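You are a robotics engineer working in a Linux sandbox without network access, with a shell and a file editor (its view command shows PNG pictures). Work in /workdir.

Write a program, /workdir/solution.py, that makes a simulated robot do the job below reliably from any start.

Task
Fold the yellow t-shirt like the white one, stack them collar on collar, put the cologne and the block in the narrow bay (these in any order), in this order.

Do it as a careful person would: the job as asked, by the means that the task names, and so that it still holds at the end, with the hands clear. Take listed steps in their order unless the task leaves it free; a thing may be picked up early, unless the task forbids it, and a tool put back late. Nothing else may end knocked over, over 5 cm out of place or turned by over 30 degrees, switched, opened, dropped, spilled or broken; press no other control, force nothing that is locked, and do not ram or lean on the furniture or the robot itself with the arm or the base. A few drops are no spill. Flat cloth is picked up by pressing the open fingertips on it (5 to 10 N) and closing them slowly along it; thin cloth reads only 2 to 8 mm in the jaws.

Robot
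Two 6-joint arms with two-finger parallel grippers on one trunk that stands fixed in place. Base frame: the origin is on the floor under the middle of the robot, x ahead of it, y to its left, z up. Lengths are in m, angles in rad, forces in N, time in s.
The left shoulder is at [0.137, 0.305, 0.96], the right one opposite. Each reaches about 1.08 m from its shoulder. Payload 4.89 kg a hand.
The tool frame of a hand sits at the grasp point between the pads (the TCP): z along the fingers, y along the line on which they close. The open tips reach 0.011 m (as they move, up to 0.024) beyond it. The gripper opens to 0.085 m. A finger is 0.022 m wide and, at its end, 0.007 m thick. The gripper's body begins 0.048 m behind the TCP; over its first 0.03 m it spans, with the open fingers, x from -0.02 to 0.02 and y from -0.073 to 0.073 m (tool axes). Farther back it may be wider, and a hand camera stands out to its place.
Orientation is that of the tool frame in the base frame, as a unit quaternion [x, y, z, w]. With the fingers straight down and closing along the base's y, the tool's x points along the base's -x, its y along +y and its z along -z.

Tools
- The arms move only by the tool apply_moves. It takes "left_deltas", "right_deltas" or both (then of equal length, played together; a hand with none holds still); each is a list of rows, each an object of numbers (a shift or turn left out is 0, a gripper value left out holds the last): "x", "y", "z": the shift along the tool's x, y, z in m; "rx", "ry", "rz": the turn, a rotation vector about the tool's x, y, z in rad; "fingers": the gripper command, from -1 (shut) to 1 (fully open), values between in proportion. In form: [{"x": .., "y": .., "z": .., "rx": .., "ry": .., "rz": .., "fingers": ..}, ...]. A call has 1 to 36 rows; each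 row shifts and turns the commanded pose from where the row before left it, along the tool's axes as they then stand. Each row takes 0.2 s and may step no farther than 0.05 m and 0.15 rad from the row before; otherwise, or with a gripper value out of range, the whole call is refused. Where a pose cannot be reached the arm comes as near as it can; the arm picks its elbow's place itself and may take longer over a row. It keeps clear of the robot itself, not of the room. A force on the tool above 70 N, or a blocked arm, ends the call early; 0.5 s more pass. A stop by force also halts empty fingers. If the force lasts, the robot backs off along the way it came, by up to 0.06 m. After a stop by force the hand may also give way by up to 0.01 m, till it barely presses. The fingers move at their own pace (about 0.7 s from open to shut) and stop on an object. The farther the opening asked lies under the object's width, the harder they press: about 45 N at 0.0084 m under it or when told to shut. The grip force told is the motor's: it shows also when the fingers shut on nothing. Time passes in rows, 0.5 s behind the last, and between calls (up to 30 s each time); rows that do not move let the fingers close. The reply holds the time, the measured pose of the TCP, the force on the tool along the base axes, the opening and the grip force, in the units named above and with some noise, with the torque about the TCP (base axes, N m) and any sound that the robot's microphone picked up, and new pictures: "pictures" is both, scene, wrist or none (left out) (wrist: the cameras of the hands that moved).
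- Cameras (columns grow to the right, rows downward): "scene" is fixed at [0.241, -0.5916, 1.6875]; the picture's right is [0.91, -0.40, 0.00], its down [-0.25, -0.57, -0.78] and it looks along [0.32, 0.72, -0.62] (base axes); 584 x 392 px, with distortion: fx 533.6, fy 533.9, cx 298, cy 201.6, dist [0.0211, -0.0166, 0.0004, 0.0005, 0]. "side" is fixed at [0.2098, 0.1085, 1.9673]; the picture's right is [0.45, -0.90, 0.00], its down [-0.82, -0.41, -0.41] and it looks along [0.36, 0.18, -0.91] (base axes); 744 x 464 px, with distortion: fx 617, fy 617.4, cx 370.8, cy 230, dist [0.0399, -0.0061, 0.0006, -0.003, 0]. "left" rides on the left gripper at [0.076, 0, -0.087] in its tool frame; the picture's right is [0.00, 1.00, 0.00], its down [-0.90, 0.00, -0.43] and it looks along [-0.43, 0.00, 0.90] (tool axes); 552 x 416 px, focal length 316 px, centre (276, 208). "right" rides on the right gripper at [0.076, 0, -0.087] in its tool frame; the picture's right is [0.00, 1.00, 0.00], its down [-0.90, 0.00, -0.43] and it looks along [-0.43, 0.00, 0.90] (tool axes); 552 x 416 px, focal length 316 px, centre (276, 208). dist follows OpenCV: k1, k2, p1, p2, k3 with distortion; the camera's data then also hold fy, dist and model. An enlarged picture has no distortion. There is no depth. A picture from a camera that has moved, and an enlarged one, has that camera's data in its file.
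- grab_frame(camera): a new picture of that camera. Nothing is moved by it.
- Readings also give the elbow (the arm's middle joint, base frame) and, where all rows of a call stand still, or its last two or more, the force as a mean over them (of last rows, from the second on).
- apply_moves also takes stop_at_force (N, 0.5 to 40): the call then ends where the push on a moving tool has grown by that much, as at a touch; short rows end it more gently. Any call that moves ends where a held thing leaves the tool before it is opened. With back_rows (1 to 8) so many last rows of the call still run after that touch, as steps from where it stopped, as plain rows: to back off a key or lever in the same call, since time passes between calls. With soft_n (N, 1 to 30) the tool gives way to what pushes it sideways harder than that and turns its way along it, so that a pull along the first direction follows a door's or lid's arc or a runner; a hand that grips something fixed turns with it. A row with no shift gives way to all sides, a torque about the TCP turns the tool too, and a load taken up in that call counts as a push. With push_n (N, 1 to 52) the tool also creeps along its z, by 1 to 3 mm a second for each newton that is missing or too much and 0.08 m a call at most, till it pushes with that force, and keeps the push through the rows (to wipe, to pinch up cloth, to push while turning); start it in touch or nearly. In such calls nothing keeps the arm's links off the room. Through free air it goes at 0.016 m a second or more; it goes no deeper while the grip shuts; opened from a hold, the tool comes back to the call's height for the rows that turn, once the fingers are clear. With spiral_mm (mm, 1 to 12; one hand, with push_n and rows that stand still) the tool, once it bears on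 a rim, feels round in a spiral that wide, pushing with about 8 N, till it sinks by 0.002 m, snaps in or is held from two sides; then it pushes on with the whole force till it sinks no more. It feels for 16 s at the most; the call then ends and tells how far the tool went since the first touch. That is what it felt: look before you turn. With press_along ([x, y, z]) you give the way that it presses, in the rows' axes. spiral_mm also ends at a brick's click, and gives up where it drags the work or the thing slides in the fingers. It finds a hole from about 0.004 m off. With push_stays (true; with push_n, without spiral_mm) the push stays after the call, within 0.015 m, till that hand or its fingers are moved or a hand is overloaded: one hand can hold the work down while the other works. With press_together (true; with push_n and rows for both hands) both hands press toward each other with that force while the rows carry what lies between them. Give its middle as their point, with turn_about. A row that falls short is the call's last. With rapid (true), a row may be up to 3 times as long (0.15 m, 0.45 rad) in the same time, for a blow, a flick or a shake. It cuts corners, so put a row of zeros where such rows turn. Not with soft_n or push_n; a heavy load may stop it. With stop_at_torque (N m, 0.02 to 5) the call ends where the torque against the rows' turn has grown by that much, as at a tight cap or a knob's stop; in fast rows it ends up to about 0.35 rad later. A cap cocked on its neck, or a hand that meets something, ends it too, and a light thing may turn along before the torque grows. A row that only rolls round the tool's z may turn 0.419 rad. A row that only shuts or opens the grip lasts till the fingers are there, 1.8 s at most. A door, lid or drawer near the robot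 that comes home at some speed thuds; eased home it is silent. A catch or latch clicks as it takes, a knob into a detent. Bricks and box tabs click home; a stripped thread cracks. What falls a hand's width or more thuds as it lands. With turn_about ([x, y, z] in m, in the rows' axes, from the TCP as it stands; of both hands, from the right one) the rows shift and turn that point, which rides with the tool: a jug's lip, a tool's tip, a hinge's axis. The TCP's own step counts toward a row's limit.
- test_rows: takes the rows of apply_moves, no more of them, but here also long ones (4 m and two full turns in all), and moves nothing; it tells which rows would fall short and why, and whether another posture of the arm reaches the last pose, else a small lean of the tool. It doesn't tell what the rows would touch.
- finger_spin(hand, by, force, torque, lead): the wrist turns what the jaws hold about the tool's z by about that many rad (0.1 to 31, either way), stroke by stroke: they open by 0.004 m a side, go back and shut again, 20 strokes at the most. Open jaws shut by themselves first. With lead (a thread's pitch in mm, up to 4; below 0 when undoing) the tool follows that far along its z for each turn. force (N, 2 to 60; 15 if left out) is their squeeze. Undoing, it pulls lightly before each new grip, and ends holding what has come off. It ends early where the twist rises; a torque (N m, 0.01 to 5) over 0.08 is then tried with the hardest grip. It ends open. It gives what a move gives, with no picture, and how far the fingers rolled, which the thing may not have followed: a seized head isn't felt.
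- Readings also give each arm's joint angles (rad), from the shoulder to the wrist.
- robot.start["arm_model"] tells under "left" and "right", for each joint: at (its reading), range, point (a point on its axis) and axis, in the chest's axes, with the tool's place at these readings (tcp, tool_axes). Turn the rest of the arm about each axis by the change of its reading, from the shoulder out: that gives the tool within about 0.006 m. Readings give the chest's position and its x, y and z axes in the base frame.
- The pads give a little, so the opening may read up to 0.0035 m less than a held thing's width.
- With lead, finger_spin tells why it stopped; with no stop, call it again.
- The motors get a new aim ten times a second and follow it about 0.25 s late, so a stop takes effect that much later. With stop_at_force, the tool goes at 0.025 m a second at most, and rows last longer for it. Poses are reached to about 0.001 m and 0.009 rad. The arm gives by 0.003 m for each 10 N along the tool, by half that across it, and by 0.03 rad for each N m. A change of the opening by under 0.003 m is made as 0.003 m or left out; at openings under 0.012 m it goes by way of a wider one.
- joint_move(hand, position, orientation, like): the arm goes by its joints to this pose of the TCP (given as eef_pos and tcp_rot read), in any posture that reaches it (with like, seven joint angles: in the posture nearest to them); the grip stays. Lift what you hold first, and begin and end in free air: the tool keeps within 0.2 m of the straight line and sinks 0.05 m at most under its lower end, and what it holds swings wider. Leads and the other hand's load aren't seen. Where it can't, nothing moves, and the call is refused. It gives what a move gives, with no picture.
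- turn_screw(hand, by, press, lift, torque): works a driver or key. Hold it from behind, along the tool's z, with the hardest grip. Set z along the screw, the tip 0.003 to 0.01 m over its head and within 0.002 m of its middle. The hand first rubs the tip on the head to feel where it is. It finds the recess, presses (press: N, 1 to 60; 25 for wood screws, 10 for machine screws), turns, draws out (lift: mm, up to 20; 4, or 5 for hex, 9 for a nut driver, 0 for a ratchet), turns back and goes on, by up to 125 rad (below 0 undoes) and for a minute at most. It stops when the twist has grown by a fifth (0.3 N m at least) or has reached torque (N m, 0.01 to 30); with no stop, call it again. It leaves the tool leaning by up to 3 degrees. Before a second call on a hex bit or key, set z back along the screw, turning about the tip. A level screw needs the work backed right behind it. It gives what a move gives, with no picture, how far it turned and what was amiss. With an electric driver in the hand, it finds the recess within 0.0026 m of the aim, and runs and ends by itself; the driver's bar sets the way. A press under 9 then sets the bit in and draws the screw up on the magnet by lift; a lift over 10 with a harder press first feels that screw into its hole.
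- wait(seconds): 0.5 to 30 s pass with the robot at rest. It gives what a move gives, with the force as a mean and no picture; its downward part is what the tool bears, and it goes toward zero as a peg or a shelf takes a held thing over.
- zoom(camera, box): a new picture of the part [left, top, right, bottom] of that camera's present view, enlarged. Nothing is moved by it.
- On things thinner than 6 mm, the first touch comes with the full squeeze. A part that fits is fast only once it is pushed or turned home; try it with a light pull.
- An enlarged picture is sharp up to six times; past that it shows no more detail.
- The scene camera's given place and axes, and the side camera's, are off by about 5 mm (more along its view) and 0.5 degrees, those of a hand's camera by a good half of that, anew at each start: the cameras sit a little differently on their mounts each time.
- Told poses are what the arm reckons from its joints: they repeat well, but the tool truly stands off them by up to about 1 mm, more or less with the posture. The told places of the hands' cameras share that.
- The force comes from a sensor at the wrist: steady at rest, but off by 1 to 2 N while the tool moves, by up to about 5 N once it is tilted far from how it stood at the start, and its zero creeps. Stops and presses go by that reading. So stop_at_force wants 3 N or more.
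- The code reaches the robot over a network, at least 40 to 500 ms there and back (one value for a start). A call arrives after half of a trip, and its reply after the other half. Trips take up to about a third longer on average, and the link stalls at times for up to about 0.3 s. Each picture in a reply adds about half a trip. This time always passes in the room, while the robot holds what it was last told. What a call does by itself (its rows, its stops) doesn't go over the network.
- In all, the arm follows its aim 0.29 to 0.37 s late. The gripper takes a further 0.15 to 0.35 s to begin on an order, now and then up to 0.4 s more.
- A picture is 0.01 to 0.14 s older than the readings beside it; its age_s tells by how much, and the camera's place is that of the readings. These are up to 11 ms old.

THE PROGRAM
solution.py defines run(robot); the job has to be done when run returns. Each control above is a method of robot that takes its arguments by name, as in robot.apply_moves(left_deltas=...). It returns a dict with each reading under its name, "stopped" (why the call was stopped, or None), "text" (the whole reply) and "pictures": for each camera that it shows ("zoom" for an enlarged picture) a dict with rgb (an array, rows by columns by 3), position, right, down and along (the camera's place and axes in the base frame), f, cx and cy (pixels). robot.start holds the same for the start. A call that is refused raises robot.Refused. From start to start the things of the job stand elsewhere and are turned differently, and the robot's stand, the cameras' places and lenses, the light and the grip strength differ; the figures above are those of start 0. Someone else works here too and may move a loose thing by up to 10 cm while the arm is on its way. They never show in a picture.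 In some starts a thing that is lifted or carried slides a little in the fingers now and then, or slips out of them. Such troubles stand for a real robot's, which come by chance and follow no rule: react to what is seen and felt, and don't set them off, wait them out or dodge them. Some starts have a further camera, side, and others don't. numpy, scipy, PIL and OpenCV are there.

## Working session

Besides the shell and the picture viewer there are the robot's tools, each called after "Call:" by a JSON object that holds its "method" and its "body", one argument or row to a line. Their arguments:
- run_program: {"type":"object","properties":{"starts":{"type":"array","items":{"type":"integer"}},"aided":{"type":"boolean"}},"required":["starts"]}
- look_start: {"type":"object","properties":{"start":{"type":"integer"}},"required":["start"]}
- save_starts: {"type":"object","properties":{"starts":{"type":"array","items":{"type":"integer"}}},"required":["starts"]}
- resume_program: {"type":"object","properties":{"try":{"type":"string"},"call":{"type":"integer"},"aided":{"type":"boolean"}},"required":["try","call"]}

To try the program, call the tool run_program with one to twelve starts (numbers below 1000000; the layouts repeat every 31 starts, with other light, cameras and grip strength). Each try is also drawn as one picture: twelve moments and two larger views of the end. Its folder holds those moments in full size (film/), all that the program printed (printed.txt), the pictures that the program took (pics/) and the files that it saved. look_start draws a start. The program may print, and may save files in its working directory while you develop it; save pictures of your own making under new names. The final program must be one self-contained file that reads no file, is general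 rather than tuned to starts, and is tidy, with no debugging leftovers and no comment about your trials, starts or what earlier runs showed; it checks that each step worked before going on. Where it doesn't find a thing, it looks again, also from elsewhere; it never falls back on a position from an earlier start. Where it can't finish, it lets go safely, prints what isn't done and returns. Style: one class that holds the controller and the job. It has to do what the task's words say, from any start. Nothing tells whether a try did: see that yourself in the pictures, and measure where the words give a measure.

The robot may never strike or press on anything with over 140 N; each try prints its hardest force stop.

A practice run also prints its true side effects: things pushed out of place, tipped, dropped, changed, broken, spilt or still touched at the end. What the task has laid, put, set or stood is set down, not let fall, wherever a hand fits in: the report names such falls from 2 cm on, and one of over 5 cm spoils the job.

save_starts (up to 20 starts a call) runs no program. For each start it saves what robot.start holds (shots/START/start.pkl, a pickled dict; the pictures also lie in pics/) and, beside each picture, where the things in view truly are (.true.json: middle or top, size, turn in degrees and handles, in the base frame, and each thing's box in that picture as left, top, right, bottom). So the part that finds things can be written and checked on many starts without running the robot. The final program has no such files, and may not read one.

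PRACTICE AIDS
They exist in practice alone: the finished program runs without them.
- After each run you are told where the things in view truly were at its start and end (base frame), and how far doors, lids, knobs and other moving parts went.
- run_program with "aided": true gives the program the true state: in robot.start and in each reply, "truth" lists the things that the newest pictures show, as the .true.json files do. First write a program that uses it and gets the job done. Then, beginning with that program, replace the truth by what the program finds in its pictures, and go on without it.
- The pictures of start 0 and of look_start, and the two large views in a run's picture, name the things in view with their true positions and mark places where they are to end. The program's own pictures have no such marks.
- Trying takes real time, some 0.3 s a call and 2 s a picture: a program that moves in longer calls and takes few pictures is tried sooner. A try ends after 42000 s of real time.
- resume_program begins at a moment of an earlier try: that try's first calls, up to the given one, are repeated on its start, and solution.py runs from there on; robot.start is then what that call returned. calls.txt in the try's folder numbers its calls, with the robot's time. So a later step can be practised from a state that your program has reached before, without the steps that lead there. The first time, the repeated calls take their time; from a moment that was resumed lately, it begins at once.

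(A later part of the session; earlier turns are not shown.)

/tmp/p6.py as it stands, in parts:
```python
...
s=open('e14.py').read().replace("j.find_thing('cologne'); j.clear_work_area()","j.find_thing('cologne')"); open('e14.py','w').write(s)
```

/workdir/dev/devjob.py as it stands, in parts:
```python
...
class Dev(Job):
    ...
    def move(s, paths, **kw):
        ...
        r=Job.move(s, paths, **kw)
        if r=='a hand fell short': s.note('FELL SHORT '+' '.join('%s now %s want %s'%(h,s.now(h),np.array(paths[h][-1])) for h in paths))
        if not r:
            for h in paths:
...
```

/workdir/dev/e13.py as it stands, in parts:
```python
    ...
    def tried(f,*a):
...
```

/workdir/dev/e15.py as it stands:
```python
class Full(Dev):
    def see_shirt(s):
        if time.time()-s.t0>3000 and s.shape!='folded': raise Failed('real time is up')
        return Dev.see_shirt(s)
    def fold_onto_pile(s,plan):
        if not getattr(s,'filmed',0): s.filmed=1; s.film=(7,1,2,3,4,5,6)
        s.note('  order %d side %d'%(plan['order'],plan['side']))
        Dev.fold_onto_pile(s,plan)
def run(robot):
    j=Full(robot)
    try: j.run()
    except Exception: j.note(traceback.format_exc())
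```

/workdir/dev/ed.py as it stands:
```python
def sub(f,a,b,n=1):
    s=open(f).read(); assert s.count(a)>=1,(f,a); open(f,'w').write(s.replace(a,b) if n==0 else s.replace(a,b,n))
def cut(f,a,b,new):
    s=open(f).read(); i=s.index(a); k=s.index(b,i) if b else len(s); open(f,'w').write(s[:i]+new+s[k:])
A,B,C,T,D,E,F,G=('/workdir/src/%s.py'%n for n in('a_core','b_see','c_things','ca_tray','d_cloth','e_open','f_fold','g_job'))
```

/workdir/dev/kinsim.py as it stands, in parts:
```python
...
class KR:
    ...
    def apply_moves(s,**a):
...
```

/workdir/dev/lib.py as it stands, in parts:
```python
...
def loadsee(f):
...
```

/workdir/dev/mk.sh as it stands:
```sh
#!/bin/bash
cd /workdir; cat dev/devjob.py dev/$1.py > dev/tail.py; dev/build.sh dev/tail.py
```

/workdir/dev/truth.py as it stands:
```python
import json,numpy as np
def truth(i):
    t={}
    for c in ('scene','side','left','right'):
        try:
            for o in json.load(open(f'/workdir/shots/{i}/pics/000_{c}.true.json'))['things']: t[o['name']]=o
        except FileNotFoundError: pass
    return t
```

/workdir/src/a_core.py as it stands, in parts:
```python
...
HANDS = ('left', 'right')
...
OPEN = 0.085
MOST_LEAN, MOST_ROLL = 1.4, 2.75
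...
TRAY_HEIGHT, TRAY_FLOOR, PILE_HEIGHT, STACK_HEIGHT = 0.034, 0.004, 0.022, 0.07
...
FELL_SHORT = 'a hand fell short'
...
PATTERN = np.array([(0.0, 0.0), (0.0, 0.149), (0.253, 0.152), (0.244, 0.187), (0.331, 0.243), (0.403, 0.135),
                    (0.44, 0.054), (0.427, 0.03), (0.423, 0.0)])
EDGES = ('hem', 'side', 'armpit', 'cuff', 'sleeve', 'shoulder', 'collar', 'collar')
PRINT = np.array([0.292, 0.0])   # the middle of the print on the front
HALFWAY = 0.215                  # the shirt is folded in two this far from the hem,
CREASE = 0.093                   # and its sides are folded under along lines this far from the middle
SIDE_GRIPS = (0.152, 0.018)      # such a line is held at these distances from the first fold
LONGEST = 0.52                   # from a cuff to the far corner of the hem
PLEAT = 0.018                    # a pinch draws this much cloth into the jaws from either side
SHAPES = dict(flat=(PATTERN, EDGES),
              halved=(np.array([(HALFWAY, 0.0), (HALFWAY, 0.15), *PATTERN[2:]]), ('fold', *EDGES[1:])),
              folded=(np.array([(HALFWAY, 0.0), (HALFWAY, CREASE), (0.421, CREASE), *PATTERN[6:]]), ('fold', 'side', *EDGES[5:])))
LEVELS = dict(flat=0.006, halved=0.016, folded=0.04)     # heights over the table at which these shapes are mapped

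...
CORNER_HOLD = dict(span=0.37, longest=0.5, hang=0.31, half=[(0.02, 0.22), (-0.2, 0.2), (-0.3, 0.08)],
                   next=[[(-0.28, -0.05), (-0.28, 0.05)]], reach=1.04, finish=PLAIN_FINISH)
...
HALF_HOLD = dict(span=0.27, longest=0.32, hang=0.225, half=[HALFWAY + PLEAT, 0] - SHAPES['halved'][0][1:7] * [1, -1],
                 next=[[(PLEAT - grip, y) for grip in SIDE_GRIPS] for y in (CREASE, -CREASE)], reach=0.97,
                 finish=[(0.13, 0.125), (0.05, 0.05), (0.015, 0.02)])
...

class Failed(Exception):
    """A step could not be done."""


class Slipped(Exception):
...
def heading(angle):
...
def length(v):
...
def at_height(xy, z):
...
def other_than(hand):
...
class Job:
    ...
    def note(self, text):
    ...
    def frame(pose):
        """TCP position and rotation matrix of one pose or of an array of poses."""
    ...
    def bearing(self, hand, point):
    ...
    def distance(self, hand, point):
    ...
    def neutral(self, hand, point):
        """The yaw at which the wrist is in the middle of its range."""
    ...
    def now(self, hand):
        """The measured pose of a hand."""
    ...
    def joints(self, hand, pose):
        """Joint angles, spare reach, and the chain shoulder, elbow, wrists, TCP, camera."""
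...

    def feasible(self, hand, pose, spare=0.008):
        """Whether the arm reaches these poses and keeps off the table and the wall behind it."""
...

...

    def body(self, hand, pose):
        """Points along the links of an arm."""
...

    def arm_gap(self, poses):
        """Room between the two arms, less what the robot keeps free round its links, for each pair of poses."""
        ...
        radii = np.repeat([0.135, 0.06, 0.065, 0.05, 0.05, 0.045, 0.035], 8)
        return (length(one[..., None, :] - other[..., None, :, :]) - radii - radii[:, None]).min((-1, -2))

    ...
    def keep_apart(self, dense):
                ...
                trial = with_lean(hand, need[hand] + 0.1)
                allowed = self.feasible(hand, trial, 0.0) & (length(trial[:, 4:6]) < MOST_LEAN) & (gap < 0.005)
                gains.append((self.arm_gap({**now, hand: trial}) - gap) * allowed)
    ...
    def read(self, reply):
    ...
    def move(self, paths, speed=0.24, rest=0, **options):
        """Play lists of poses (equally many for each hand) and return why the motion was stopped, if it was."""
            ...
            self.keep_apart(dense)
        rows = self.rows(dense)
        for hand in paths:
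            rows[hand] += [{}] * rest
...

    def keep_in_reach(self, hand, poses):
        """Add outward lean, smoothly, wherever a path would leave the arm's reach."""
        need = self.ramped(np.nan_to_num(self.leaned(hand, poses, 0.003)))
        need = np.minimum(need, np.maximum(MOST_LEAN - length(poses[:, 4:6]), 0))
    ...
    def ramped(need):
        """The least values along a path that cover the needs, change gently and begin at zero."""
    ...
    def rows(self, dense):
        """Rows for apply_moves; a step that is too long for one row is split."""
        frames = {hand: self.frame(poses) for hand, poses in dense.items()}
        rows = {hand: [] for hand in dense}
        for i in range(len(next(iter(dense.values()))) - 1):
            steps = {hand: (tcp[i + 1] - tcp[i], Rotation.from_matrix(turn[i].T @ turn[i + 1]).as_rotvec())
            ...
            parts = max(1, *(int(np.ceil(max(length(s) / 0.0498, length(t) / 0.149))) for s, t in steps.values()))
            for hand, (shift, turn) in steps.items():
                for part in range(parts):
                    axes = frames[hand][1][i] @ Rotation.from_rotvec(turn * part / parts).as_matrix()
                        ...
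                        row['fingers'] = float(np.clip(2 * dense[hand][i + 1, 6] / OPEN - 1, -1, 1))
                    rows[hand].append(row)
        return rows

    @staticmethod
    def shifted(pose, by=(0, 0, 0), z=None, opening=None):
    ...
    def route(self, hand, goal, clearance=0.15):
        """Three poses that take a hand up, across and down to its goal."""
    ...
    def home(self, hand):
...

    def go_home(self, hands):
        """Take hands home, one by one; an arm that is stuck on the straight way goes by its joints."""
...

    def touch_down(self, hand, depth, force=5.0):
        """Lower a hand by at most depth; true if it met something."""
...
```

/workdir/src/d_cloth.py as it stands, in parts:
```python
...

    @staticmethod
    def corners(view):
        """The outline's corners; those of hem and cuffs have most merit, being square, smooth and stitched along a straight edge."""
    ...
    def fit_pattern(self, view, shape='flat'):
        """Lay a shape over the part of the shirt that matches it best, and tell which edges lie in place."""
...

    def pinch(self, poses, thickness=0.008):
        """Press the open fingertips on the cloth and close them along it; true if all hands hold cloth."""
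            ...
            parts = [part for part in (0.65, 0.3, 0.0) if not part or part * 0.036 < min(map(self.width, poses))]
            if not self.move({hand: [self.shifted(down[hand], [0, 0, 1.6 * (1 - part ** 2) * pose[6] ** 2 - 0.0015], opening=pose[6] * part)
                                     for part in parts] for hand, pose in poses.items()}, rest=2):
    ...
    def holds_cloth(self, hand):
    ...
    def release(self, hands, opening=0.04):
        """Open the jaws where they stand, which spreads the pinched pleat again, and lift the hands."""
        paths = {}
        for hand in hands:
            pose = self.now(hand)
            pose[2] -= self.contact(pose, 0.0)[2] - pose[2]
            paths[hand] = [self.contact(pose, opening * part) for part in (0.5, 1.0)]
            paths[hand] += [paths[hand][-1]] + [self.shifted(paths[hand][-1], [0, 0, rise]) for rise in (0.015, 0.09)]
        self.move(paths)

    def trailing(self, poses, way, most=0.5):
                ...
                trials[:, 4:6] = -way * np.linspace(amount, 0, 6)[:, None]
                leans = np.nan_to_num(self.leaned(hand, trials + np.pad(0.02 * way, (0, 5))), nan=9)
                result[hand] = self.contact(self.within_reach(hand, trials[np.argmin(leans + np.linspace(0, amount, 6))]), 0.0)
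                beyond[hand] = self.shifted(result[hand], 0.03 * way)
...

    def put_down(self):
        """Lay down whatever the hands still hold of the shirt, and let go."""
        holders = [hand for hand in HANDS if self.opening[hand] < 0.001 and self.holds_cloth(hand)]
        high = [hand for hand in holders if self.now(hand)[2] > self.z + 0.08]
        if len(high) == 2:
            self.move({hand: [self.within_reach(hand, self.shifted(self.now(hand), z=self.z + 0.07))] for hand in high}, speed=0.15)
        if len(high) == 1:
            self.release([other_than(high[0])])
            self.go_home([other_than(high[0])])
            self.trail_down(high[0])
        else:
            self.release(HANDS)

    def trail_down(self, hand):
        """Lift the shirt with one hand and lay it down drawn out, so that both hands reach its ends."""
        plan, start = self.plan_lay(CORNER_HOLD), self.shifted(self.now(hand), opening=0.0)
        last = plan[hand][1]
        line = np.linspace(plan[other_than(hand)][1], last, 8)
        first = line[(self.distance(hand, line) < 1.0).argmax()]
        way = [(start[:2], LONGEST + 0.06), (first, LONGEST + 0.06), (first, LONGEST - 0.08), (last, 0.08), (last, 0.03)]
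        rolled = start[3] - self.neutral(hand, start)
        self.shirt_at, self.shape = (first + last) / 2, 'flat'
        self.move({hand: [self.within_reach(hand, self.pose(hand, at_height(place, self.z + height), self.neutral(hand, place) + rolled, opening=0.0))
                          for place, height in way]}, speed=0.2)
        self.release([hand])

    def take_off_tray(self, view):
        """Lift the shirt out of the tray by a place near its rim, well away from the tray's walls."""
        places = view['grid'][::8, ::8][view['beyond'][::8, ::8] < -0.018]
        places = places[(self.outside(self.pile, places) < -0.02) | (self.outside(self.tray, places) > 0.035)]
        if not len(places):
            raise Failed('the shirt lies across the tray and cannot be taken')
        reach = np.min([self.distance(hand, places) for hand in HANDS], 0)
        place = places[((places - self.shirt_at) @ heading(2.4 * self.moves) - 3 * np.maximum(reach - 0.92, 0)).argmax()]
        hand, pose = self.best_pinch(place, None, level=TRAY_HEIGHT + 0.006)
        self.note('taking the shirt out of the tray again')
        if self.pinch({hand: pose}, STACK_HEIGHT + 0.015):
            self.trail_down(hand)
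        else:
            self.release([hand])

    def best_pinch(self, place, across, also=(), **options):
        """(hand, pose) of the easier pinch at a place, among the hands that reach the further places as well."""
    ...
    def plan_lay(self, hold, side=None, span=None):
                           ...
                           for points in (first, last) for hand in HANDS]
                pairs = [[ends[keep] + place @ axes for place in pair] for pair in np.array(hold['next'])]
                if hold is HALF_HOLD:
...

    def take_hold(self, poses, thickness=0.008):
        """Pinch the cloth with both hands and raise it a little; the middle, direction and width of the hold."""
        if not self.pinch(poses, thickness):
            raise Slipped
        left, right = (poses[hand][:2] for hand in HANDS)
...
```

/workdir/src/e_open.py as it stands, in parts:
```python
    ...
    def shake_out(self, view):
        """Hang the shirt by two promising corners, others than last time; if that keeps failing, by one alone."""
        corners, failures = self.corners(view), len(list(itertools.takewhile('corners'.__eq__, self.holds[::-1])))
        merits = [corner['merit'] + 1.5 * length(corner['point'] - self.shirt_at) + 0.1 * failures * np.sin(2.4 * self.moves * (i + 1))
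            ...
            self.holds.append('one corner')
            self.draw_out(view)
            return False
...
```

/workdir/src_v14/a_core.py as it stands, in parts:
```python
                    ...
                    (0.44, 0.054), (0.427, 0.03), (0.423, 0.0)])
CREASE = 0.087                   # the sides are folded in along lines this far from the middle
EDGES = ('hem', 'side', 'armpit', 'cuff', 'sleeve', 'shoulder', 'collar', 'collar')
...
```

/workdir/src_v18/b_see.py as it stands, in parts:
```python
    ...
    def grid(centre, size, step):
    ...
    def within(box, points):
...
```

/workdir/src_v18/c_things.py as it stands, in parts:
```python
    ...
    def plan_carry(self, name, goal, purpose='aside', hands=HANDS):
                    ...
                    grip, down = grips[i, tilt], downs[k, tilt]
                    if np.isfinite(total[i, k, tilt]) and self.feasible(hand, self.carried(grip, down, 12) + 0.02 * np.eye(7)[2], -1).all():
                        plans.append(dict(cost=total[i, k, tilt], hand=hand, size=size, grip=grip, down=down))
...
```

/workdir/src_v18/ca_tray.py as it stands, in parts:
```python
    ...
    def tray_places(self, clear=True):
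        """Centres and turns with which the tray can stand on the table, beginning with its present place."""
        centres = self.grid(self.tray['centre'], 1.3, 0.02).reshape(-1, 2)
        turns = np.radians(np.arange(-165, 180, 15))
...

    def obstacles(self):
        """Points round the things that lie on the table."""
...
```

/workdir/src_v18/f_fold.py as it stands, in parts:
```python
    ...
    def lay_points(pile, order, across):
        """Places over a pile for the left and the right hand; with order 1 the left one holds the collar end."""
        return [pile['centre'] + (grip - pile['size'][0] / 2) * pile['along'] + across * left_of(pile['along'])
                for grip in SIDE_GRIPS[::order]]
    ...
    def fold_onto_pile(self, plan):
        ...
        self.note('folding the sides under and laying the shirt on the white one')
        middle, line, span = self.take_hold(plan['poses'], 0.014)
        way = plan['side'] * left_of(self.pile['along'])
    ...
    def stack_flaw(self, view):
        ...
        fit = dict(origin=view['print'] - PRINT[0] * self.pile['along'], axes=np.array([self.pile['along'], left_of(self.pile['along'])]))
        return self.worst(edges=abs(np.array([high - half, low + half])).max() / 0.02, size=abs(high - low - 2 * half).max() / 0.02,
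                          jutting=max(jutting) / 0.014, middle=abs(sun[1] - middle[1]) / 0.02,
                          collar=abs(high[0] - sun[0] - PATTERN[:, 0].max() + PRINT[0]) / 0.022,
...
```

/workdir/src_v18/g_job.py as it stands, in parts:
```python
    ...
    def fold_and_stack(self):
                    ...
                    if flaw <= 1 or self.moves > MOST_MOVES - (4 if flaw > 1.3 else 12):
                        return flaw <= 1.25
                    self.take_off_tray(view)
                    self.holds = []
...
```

```bash
cd /workdir/dev; python3 - <<'E'
from ed import *
# kinematics fallback
cut(A,'    def feasible(self','    def body(self','''    def movable(self, hand, pose):
        """Spare reach at these poses (-1 where a joint's range or the table is in the way), and the arm's chain."""
        angles, spare, chain = self.joints(hand, pose)
        limits = self.arms[hand]['limits']
        good = ((angles > limits[:, 0] + 0.12) & (angles < limits[:, 1] - 0.12)).all(-1) & (np.sin(angles[..., 4]) > 0.45)
        good &= abs(pose[..., 3] - self.neutral(hand, pose) - self.arms[hand]['side'] * angles[..., 5]) < 2.0
        good &= (chain[..., 3:6, 2].min(-1) > self.z + 0.125) & (chain[..., 7, 2] > self.z + 0.042)
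        return np.where(good & (length(pose[..., 4:6]) < MOST_LEAN), spare, -1.0), chain

    def feasible(self, hand, pose, spare=0.008):
        """Whether the arm reaches these poses and keeps off the table and the wall behind it."""
        left, chain = self.movable(hand, pose)
        off_wall = not self.table or self.on_table(chain[..., :2])[..., 1].max(-1) < self.table['size'][1] - 0.07
        return (left >= spare) & off_wall

    def leaned(self, hand, poses, spare=0.008):
        """How far each pose must lean away from the shoulder to be reached, or else to come nearest to that."""
        amounts = np.arange(0.0, MOST_LEAN, 0.05)
        trials = np.repeat(poses[..., None, :], len(amounts), -2)
        trials[..., 4:6] += heading(self.bearing(hand, poses))[..., None, :] * amounts[:, None]
        return amounts[np.minimum(self.movable(hand, trials)[0], spare).argmax(-1)]

    def within_reach(self, hand, pose):
        """The pose with as much outward lean as it needs."""
        pose = np.array(pose, float)
        pose[4:6] += heading(self.bearing(hand, pose)) * self.leaned(hand, pose)
        return pose

''')
sub(A,"need = self.ramped(np.nan_to_num(self.leaned(hand, poses, 0.003)))","need = self.ramped(self.leaned(hand, poses, 0.003))")
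sub(A,"allowed = self.feasible(hand, trial, 0.0) & (length(trial[:, 4:6]) < MOST_LEAN) & (gap < 0.005)","allowed = self.feasible(hand, trial, 0.0) & (gap < 0.005)")
sub(C,"0.02 * np.eye(7)[2], -1).all()","0.02 * np.eye(7)[2], -0.5).all()")
sub(D,'''                leans = np.nan_to_num(self.leaned(hand, trials + np.pad(0.02 * way, (0, 5))), nan=9)
''','''                ahead = trials + np.pad(0.02 * way, (0, 5))
                leans = self.leaned(hand, ahead) + [9 * (not self.feasible(hand, self.within_reach(hand, pose))) for pose in ahead]
''')
# move: check after each batch
cut(A,"        rows = self.rows(dense)\n","    def keep_in_reach",'''        rows, places = self.rows(dense)
        for first in range(0, len(places), 36):
            batch = {hand + '_deltas': (rows[hand] + [{}] * rest)[first:first + 36] for hand in paths}
            reply = self.read(self.robot.apply_moves(**batch, **options))
            for hand in paths:
                told = [row['fingers'] for row in batch[hand + '_deltas'] if 'fingers' in row]
                if told:
                    self.opening[hand] = (told[-1] + 1) / 2 * OPEN
            if reply['stopped']:
                return reply['stopped']
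            if any(length(reply[hand + '_eef_pos'] - place) > 0.03 for hand, place in places[:first + 36][-1].items()):
                return FELL_SHORT
        return None

''')
sub(A,"        rows, places = self.rows(dense)\n","        rows, places = self.rows(dense)\n        places += places[-1:] * rest\n")
sub(A,'''        """Rows for apply_moves; a step that is too long for one row is split."""''','''        """Rows for apply_moves and the TCPs' places after each; a step that is too long for one row is split."""''')
sub(A,"        rows = {hand: [] for hand in dense}\n","        rows, places = {hand: [] for hand in dense}, []\n")
sub(A,"            for hand, (shift, turn) in steps.items():\n","            places += [{hand: frames[hand][0][i] + shift * (part + 1) / parts for hand, (shift, _) in steps.items()} for part in range(parts)]\n            for hand, (shift, turn) in steps.items():\n")
sub(A,"                    rows[hand].append(row)\n        return rows\n","                    rows[hand].append(row)\n        return rows, places\n")
cut(A,"    def go_home(self","    def touch_down",'''    def room_on_way_home(self, hand):
        """The least room that a hand on its way home leaves to the other arm as it stands."""
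        poses = [self.now(hand), *self.route(hand, self.home(hand), 0.2)]
        way = np.concatenate([np.linspace(*leg, 10)[1:] for leg in zip(poses, poses[1:])])
        return self.arm_gap({hand: way, other_than(hand): self.now(other_than(hand))}).min()

    def go_home(self, hands):
        """Take hands home one by one, first a free one that is in the way; an arm that is stuck goes by its joints."""
        room = {hand: self.room_on_way_home(hand) for hand in HANDS if length((self.now(hand) - self.home(hand))[:6]) > 0.04}
        for hand in sorted(room, key=room.get, reverse=True):
            in_the_way = other_than(hand) in hands and room.get(other_than(hand), 1) < min(room[hand], 0) and not self.holds_cloth(hand)
            if (hand in hands or in_the_way) and self.move({hand: self.route(hand, self.home(hand), 0.2)}):
                tcp, turn = self.frame(self.home(hand))
                with contextlib.suppress(self.robot.Refused):
                    self.read(self.robot.joint_move(hand=hand, position=tcp.tolist(),
                                                    orientation=Rotation.from_matrix(turn).as_quat().tolist(),
                                                    like=list(self.robot.start[hand + '_joint angles'])))

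''')
# memory
cut(T,"        centres = self.grid(self.tray['centre'], 1.3, 0.02)","    def obstacles",'''        grid, obstacles = self.grid(self.tray['centre'], 1.3, 0.02).reshape(-1, 2), self.obstacles()[::2]
        centres, turns = [self.tray['centre']], [0.0]
        for turn in np.radians(np.arange(-165, 180, 15)):
            tray = self.with_tray(self.tray, grid, turn)
            good = grid[self.stands_safely(tray)]
            if clear:
                good = good[(abs(self.within(dict(tray, centre=good[:, None]), obstacles)) - tray['size'] / 2).max(-1).min(1) > 0.012]
            centres += list(good)
            turns += [turn] * len(good)
        return np.array(centres), np.array(turns)

''')
E
grep -n "likely_gap\|arm_gap" ../src/*.py | cut -c1-170
```

```text
../src/a_core.py:250:    def arm_gap(self, poses):
../src/a_core.py:259:        return self.arm_gap({hand: poses, idle: self.home(idle)}) > 0.01
../src/a_core.py:270:            gap = self.arm_gap(now)
../src/a_core.py:277:                gains.append((self.arm_gap({**now, hand: trial}) - gap) * allowed)
../src/a_core.py:388:        return self.arm_gap({hand: way, other_than(hand): self.now(other_than(hand))}).min()
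../src/d_cloth.py:180:            cost[good] += 40 * np.maximum(0.01 - self.arm_gap({**beside, hand: poses[good]}), 0)
../src/d_cloth.py:229:            if len(poses) == 1 or self.arm_gap(beyond) > 0.01:
../src/d_cloth.py:328:    def likely_gap(self, places):
../src/d_cloth.py:337:        return self.arm_gap(poses)
../src/d_cloth.py:380:                worst = np.minimum(worst[best], self.likely_gap(stations).min(0) - 0.02)
../src/e_open.py:12:        good = np.isfinite(sum(costs.values())) and self.arm_gap(poses) > -0.005 and uncrossed > -0.3
../src/f_fold.py:39:            gap = self.likely_gap({hand: point.reshape(-1, 3)[near] for hand, point in zip(HANDS, points)})
```

```bash
cd /workdir/dev; python3 - <<'E'
from ed import *
cut(A,'    def movable(self','    def within_reach(self','''    def leeway(self, hand, pose):
        """Spare reach at these poses (-1 where a joint's range or the table is in the way), and whether they keep off the wall."""
        angles, spare, chain = self.joints(hand, pose)
        limits = self.arms[hand]['limits']
        good = ((angles > limits[:, 0] + 0.12) & (angles < limits[:, 1] - 0.12)).all(-1) & (np.sin(angles[..., 4]) > 0.45)
        good &= abs(pose[..., 3] - self.neutral(hand, pose) - self.arms[hand]['side'] * angles[..., 5]) < 2.0
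        good &= (chain[..., 3:6, 2].min(-1) > self.z + 0.125) & (chain[..., 7, 2] > self.z + 0.042) & (length(pose[..., 4:6]) < MOST_LEAN)
        off_wall = not self.table or self.on_table(chain[..., :2])[..., 1].max(-1) < self.table['size'][1] - 0.075
        return np.where(good, spare, -1.0), off_wall

    def feasible(self, hand, pose, least=0.008):
        """Whether the arm reaches these poses and keeps off the table and the wall behind it."""
        spare, off_wall = self.leeway(hand, pose)
        return (spare >= least) & off_wall

    def leaned(self, hand, poses, least=0.008):
        """How far each pose must lean away from the shoulder to be feasible, or else to come nearest to that."""
        amounts = np.arange(0.0, MOST_LEAN, 0.05)
        trials = np.repeat(poses[..., None, :], len(amounts), -2)
        trials[..., 4:6] += heading(self.bearing(hand, poses))[..., None, :] * amounts[:, None]
        spare, off_wall = self.leeway(hand, trials)
        return amounts[(np.minimum(spare, least) + ((spare >= least) & off_wall)).argmax(-1)]

''')
sub(A,'''        return (length(one[..., None, :] - other[..., None, :, :]) - radii - radii[:, None]).min((-1, -2))''',
'''        return np.min([(length(one[..., i:i + 8, None, :] - other[..., None, :, :]) - radii).min((-1, -2)) - radii[i]
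                       for i in range(0, len(radii), 8)], 0)''')
# cloth: put_down, trail_down, draw_out
cut(D,"    def put_down(self)","    def best_pinch",'''    def put_down(self):
        """Lay down whatever the hands still hold of the shirt, and let go."""
        shut = [hand for hand in HANDS if self.opening[hand] < 0.03]
        high = [hand for hand in shut if self.holds_cloth(hand) and self.now(hand)[2] > self.z + 0.08]
        if len(high) == 2:
            self.move({hand: [self.within_reach(hand, self.shifted(self.now(hand), z=self.z + 0.07))] for hand in high}, speed=0.15)
        if len(high) == 1:
            self.release(set(shut) - set(high))
            self.go_home([other_than(high[0])])
            self.trail_down(high[0])
        else:
            self.release(shut)

    def trail_down(self, hand):
        """Lift the shirt with one hand and lay it down drawn out, so that both hands reach its ends."""
        plan, start = self.plan_lay(CORNER_HOLD), self.now(hand)
        line, base = np.linspace(plan[other_than(hand)][1], plan[hand][1], 8), self.arms[hand]['base'][:2]
        first, last = line[(self.distance(hand, line) < 1.0).argmax()], line[-1]
        drawn_in = base + (start[:2] - base) * min(1.0, 0.9 / self.distance(hand, start))
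        way = [(start[:2], max(start[2] - self.z, 0.25)), (drawn_in, LONGEST + 0.03), (first, LONGEST + 0.03),
               (first, LONGEST - 0.1), (last, 0.08), (last, 0.03)]
        rolled = start[3] - self.neutral(hand, start)
        self.shirt_at, self.shape, self.let_go_at = (first + last) / 2, 'flat', [last]
        poses = [self.within_reach(hand, self.pose(hand, at_height(place, self.z + height), self.neutral(hand, place) + rolled, opening=0.0))
                 for place, height in way]
        if self.move({hand: poses}, speed=0.2) and self.holds_cloth(hand):
            self.move({hand: poses[-2:]}, speed=0.2)
        self.release([hand])

    def draw_out(self, view):
        """Take the shirt by one of its corners, also out of the tray, and lay it down drawn out."""
        places = view['grid'][::6, ::6][view['beyond'][::6, ::6] < -0.013]
        in_tray = self.outside(self.tray, places) < 0.035
        worth = np.max([merit - 15 * length(places - corner['place']) for corner, merit in zip(*self.rated_corners(view, 1))]
                       + [-3 + 0 * in_tray], 0)
        worth -= 10 * np.maximum(np.min([self.distance(hand, places) for hand in HANDS], 0) - 0.95, 0)
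        best = (worth - 2 * (in_tray & (self.outside(self.pile, places) > -0.008))).argmax()
        hand, pose = self.best_pinch(places[best], None, level=in_tray[best] * (TRAY_HEIGHT + 0.006))
        self.note('drawing the shirt out by one corner')
        self.let_go_at = [places[best]]
        if self.pinch({hand: pose}, STACK_HEIGHT + 0.015 if in_tray[best] else 0.03):
            self.trail_down(hand)
        else:
            self.release([hand])

''')
sub(D,'''        paths = {}
        for hand in hands:
            pose = self.now(hand)
            pose[2] -=''','''        paths = {}
        for hand in hands:
            pose = self.now(hand)
            pose[2] -=''')
sub(D,'''            paths[hand] += [paths[hand][-1]] + [self.shifted(paths[hand][-1], [0, 0, rise]) for rise in (0.015, 0.09)]
        self.move(paths)''','''            paths[hand] += [paths[hand][-1]] + [self.shifted(paths[hand][-1], [0, 0, rise]) for rise in (0.015, 0.09)]
        if paths:
            self.move(paths)''')
sub(D,'''    @staticmethod
    def pattern(shape):''','''    def rated_corners(self, view, failures):
        """The corners and how promising they are; after failures others than those held before are tried."""
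        corners = self.corners(view)
        return corners, [corner['merit'] + 1.5 * length(corner['point'] - self.shirt_at) + 0.1 * failures * np.sin(2.4 * self.moves * (i + 1))
                         - 0.4 * bool(failures) * any(length(corner['place'] - place) < 0.05 for place in self.let_go_at)
                         for i, corner in enumerate(corners)]

    @staticmethod
    def pattern(shape):''')
cut(E,"        corners, failures = self.corners(view)","        pairs = [","""        failures = len(list(itertools.takewhile('corners'.__eq__, self.holds[::-1])))
        corners, merits = self.rated_corners(view, failures)
""")
sub(G,"self.take_off_tray(view)","self.draw_out(view)")
# W retune
sub(A,"HALFWAY = 0.215 ","HALFWAY = 0.22  ")
sub(A,"SIDE_GRIPS = (0.152, 0.018)","SIDE_GRIPS = (0.145, 0.018)")
E
grep -n "CREASE\|SIDE_LAY\|PLEAT" ../src/*.py | cut -c1-200
```

```text
../src/a_core.py:34:CREASE = 0.093                   # and its sides are folded under along lines this far from the middle
../src/a_core.py:37:PLEAT = 0.018                    # a pinch draws this much cloth into the jaws from either side
../src/a_core.py:40:              folded=(np.array([(HALFWAY, 0.0), (HALFWAY, CREASE), (0.421, CREASE), *PATTERN[6:]]), ('fold', 'side', *EDGES[5:])))
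../src/a_core.py:53:HALF_HOLD = dict(span=0.27, longest=0.32, hang=0.225, half=[HALFWAY + PLEAT, 0] - SHAPES['halved'][0][1:7] * [1, -1],
../src/a_core.py:54:                 next=[[(PLEAT - grip, y) for grip in SIDE_GRIPS] for y in (CREASE, -CREASE)], reach=0.97,
../src/a_core.py:58:SIDE_LAY = [(0.1, 0.335), (-0.013, 0.23), (-0.096, 0.183), (-0.055, 0.152), (0.015, 0.061), (0.06, 0.028), (0.075, 0.019)]
../src/f_fold.py:31:        stations = [[at_height(point, self.z + 0.07) for point in self.lay_points(pile, order, across)] for across in (-CREASE, CREASE)]
../src/f_fold.py:81:                    places = fit['origin'] + [(HALFWAY + grip, side * CREASE) for grip in SIDE_GRIPS[::order]] @ fit['axes']
../src/f_fold.py:120:        top = PILE_HEIGHT + SIDE_LAY[0][1] + 0.02
../src/f_fold.py:122:        self.play(*self.swing(middle, line, span, self.lay_points(self.pile, plan['order'], plan['side'] * SIDE_LAY[0][0]), top), speed=0.15)
../src/f_fold.py:124:        self.play(*(over_pile(*step) for step in SIDE_LAY[:-1]), self.trailing(over_pile(*SIDE_LAY[-1]), way), speed=0.1)
```

```bash
cd /workdir/runs; for d in 017* 018* 019* 020* 021*; do grep -A3 "folding the sides" $d/log.txt 2>/dev/null | grep "pinch" | sed "s/^/$d /"; grep "folded:" $d/log.txt 2>/dev/null | sed "s/^/       /"; done | cut -c1-150 | tail -50
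```

```text
017_start0   453|2381   pinch l z4 t0.0 w4 F2 r z4 t0.0 w4 F3
017_start1   286|1178   pinch l z5 t0.0 w4 F2 r z7 t0.3 w4 F2
017_start2   339|1483   pinch l z5 t0.1 w2 F2 r z5 t0.0 w6 F5
017_start4   331|1938   pinch l z4 t0.0 w3 F3 r z5 t0.0 w3 F3
017_start6   254| 972   pinch l z6 t0.0 w3 F2 r z5 t0.0 w4 F4
021_start0   347|2239   pinch l z5 t0.0 w4 F2 r z8 t0.3 w4 F4
         385|2728   folded: edges 1.25 size 1.11 jutting 0.23 middle 1.06 collar 0.19 chest 0.00
021_start14   269|1572   pinch l z5 t0.0 w5 F3 r z7 t0.3 w2 F2
         302|2060   folded: edges 0.90 size 0.70 jutting 0.28 middle 0.41 collar 0.29 chest 0.04
021_start18   322|1656   pinch l z6 t0.0 w3 F1 r z6 t0.1 w5 F3
         365|2293   folded: edges 1.22 size 1.07 jutting 0.67 middle 1.04 collar 0.39 chest 0.00
021_start24   363|2256   pinch l z6 t0.2 w5 F3 r z5 t0.0 w4 F3
021_start27   294|1360   pinch l z6 t0.0 w9 F2 r z8 t0.3 w4 F3
         332|1883   folded: edges 1.07 size 0.90 jutting 0.21 middle 0.73 collar 0.19 chest 0.00
021_start28   369|1978   pinch l z7 t0.0 w3 F2 r z6 t0.2 w2 F2
         418|2512   folded: edges 2.92 size 3.27 jutting 1.54 middle 1.08 collar 0.15 chest 0.05
021_start4   275|1805   pinch l z4 t0.0 w4 F3 r z5 t0.0 w4 F3
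         315|2413   folded: edges 0.90 size 0.58 jutting 0.70 middle 0.56 collar 0.06 chest 0.00
021_start6   303|1411   pinch l z5 t0.0 w4 F2 r z5 t0.0 w4 F2
         340|1961   folded: edges 0.71 size 0.84 jutting 0.21 middle 0.36 collar 0.08 chest 0.00
```

```bash
cd /workdir/dev; python3 - <<'E'
from ed import *
sub(A,"CREASE = 0.093 ","CREASE = 0.087 ")
cut(A,"SHAPES = dict(","LEVELS =","""SHAPES = dict(flat=(PATTERN, EDGES), halved=(np.array([(HALFWAY, 0.0), (HALFWAY, 0.15), *PATTERN[2:]]), ('fold', *EDGES[1:])))
""")
cut(A,"SIDE_LAY = ","\n\n\nclass Failed","SIDE_LAY = [(0.085, 0.33), (-0.03, 0.24), (-0.114, 0.195), (-0.073, 0.164), (0.0, 0.07), (0.053, 0.029), (0.069, 0.019)]")
sub(F,"(grip - pile['size'][0] / 2) * pile['along']","(grip + 0.009 - pile['size'][0] / 2) * pile['along']")
sub(F,"edges=abs(np.array([high - half, low + half])).max() / 0.02, size=abs(high - low - 2 * half).max() / 0.02,","edges=abs(np.array([high - half, low + half])).max() / 0.022, size=abs(high - low - 2 * half).max() / 0.022,")
sub(F,"middle=abs(sun[1] - middle[1]) / 0.02,","middle=abs(sun[1] - middle[1]) / 0.022,")
sub(G,"return flaw <= 1.25","return flaw <= 1.12")
sub(D,"def pinch(self, poses, thickness=0.008):","def pinch(self, poses, thickness=0.008, press=0.0015):")
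sub(D,"pose[6] ** 2 - 0.0015]","pose[6] ** 2 - press]")
sub(D,"def take_hold(self, poses, thickness=0.008):","def take_hold(self, poses, thickness=0.008, press=0.0015):")
sub(D,"if not self.pinch(poses, thickness):\n            raise Slipped","if not self.pinch(poses, thickness, press):\n            raise Slipped")
sub(F,"self.take_hold(plan['poses'], 0.014)","self.take_hold(plan['poses'], 0.014, 0.003)")
E
cat > t_mem.py <<'E'
from lib import *
import resource
for f in sys.argv[1:]:
    j,v,d=loadsee('/workdir/runs/'+f+'.pkl'); j.note=print
    for k in('tray_home','tray_aside','shape'): setattr(j,k,d[k])
    t=time.process_time(); fit=j.fit_pattern(v,d['shape']); 
    if d['shape']=='halved': p=j.plan_stack(fit); print({k:p[k] for k in('cost','order','side','slide')})
    else: p=j.plan_lay(HALF_HOLD); print(p['slack'])
    print(f,time.process_time()-t,resource.getrusage(0).ru_maxrss/1e3)
E
grep -B3 "halved:" ../runs/021_start{0,6,28,18}/log.txt | grep see; python3 t_mem.py 021_start0/see06 021_start0/see07 021_start6/see05 021_start28/see06
```

```text
../runs/021_start0/log.txt-  287|1979   see06 area 0.0738 (0.52, 0.772) call 100
../runs/021_start0/log.txt-  325|2025   see07 area 0.0738 (0.52, 0.772) call 116
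../runs/021_start6/log.txt-  240|1172   see05 area 0.0731 (0.5, 0.775) call 86
../runs/021_start6/log.txt-  276|1205   see06 area 0.0730 (0.5, 0.775) call 103
../runs/021_start28/log.txt-  343|1776   see06 area 0.0723 (0.5, 0.774) call 102
../runs/021_start18/log.txt-  255|1402   see05 area 0.0732 (0.52, 0.777) call 83
../runs/021_start18/log.txt-  298|1446   see06 area 0.0733 (0.52, 0.777) call 99
{'cost': np.float64(1.0311131226393457), 'order': -1, 'side': -1, 'slide': (array([0.552, 0.503]), np.float64(2.8797932657906435))}
021_start0/see06 0.8360797259999999 186.224
{'cost': np.float64(-0.6424657644803516), 'order': -1, 'side': -1, 'slide': None}
021_start0/see07 0.6674663630000002 226.272
{'cost': np.float64(-0.514596640697406), 'order': -1, 'side': -1, 'slide': None}
021_start6/see05 1.1812811539999997 226.324
{'cost': np.float64(0.4853927263797131), 'order': 1, 'side': -1, 'slide': None}
021_start28/see06 0.6738011510000002 226.408
```

```bash
cd /workdir/dev; python3 - <<'E'
from ed import *
sub('devjob.py',"for h in paths))\n        if not r:","for h in paths)+' '+repr(s.state['text'][:200]))\n        if not r:")
sub('e15.py','3000','4200')
E
./mk.sh e15; cp -r ../src ../src_v19; python3 -m pyflakes ../solution.py 2>/dev/null | head
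```

```text
(no output)
```

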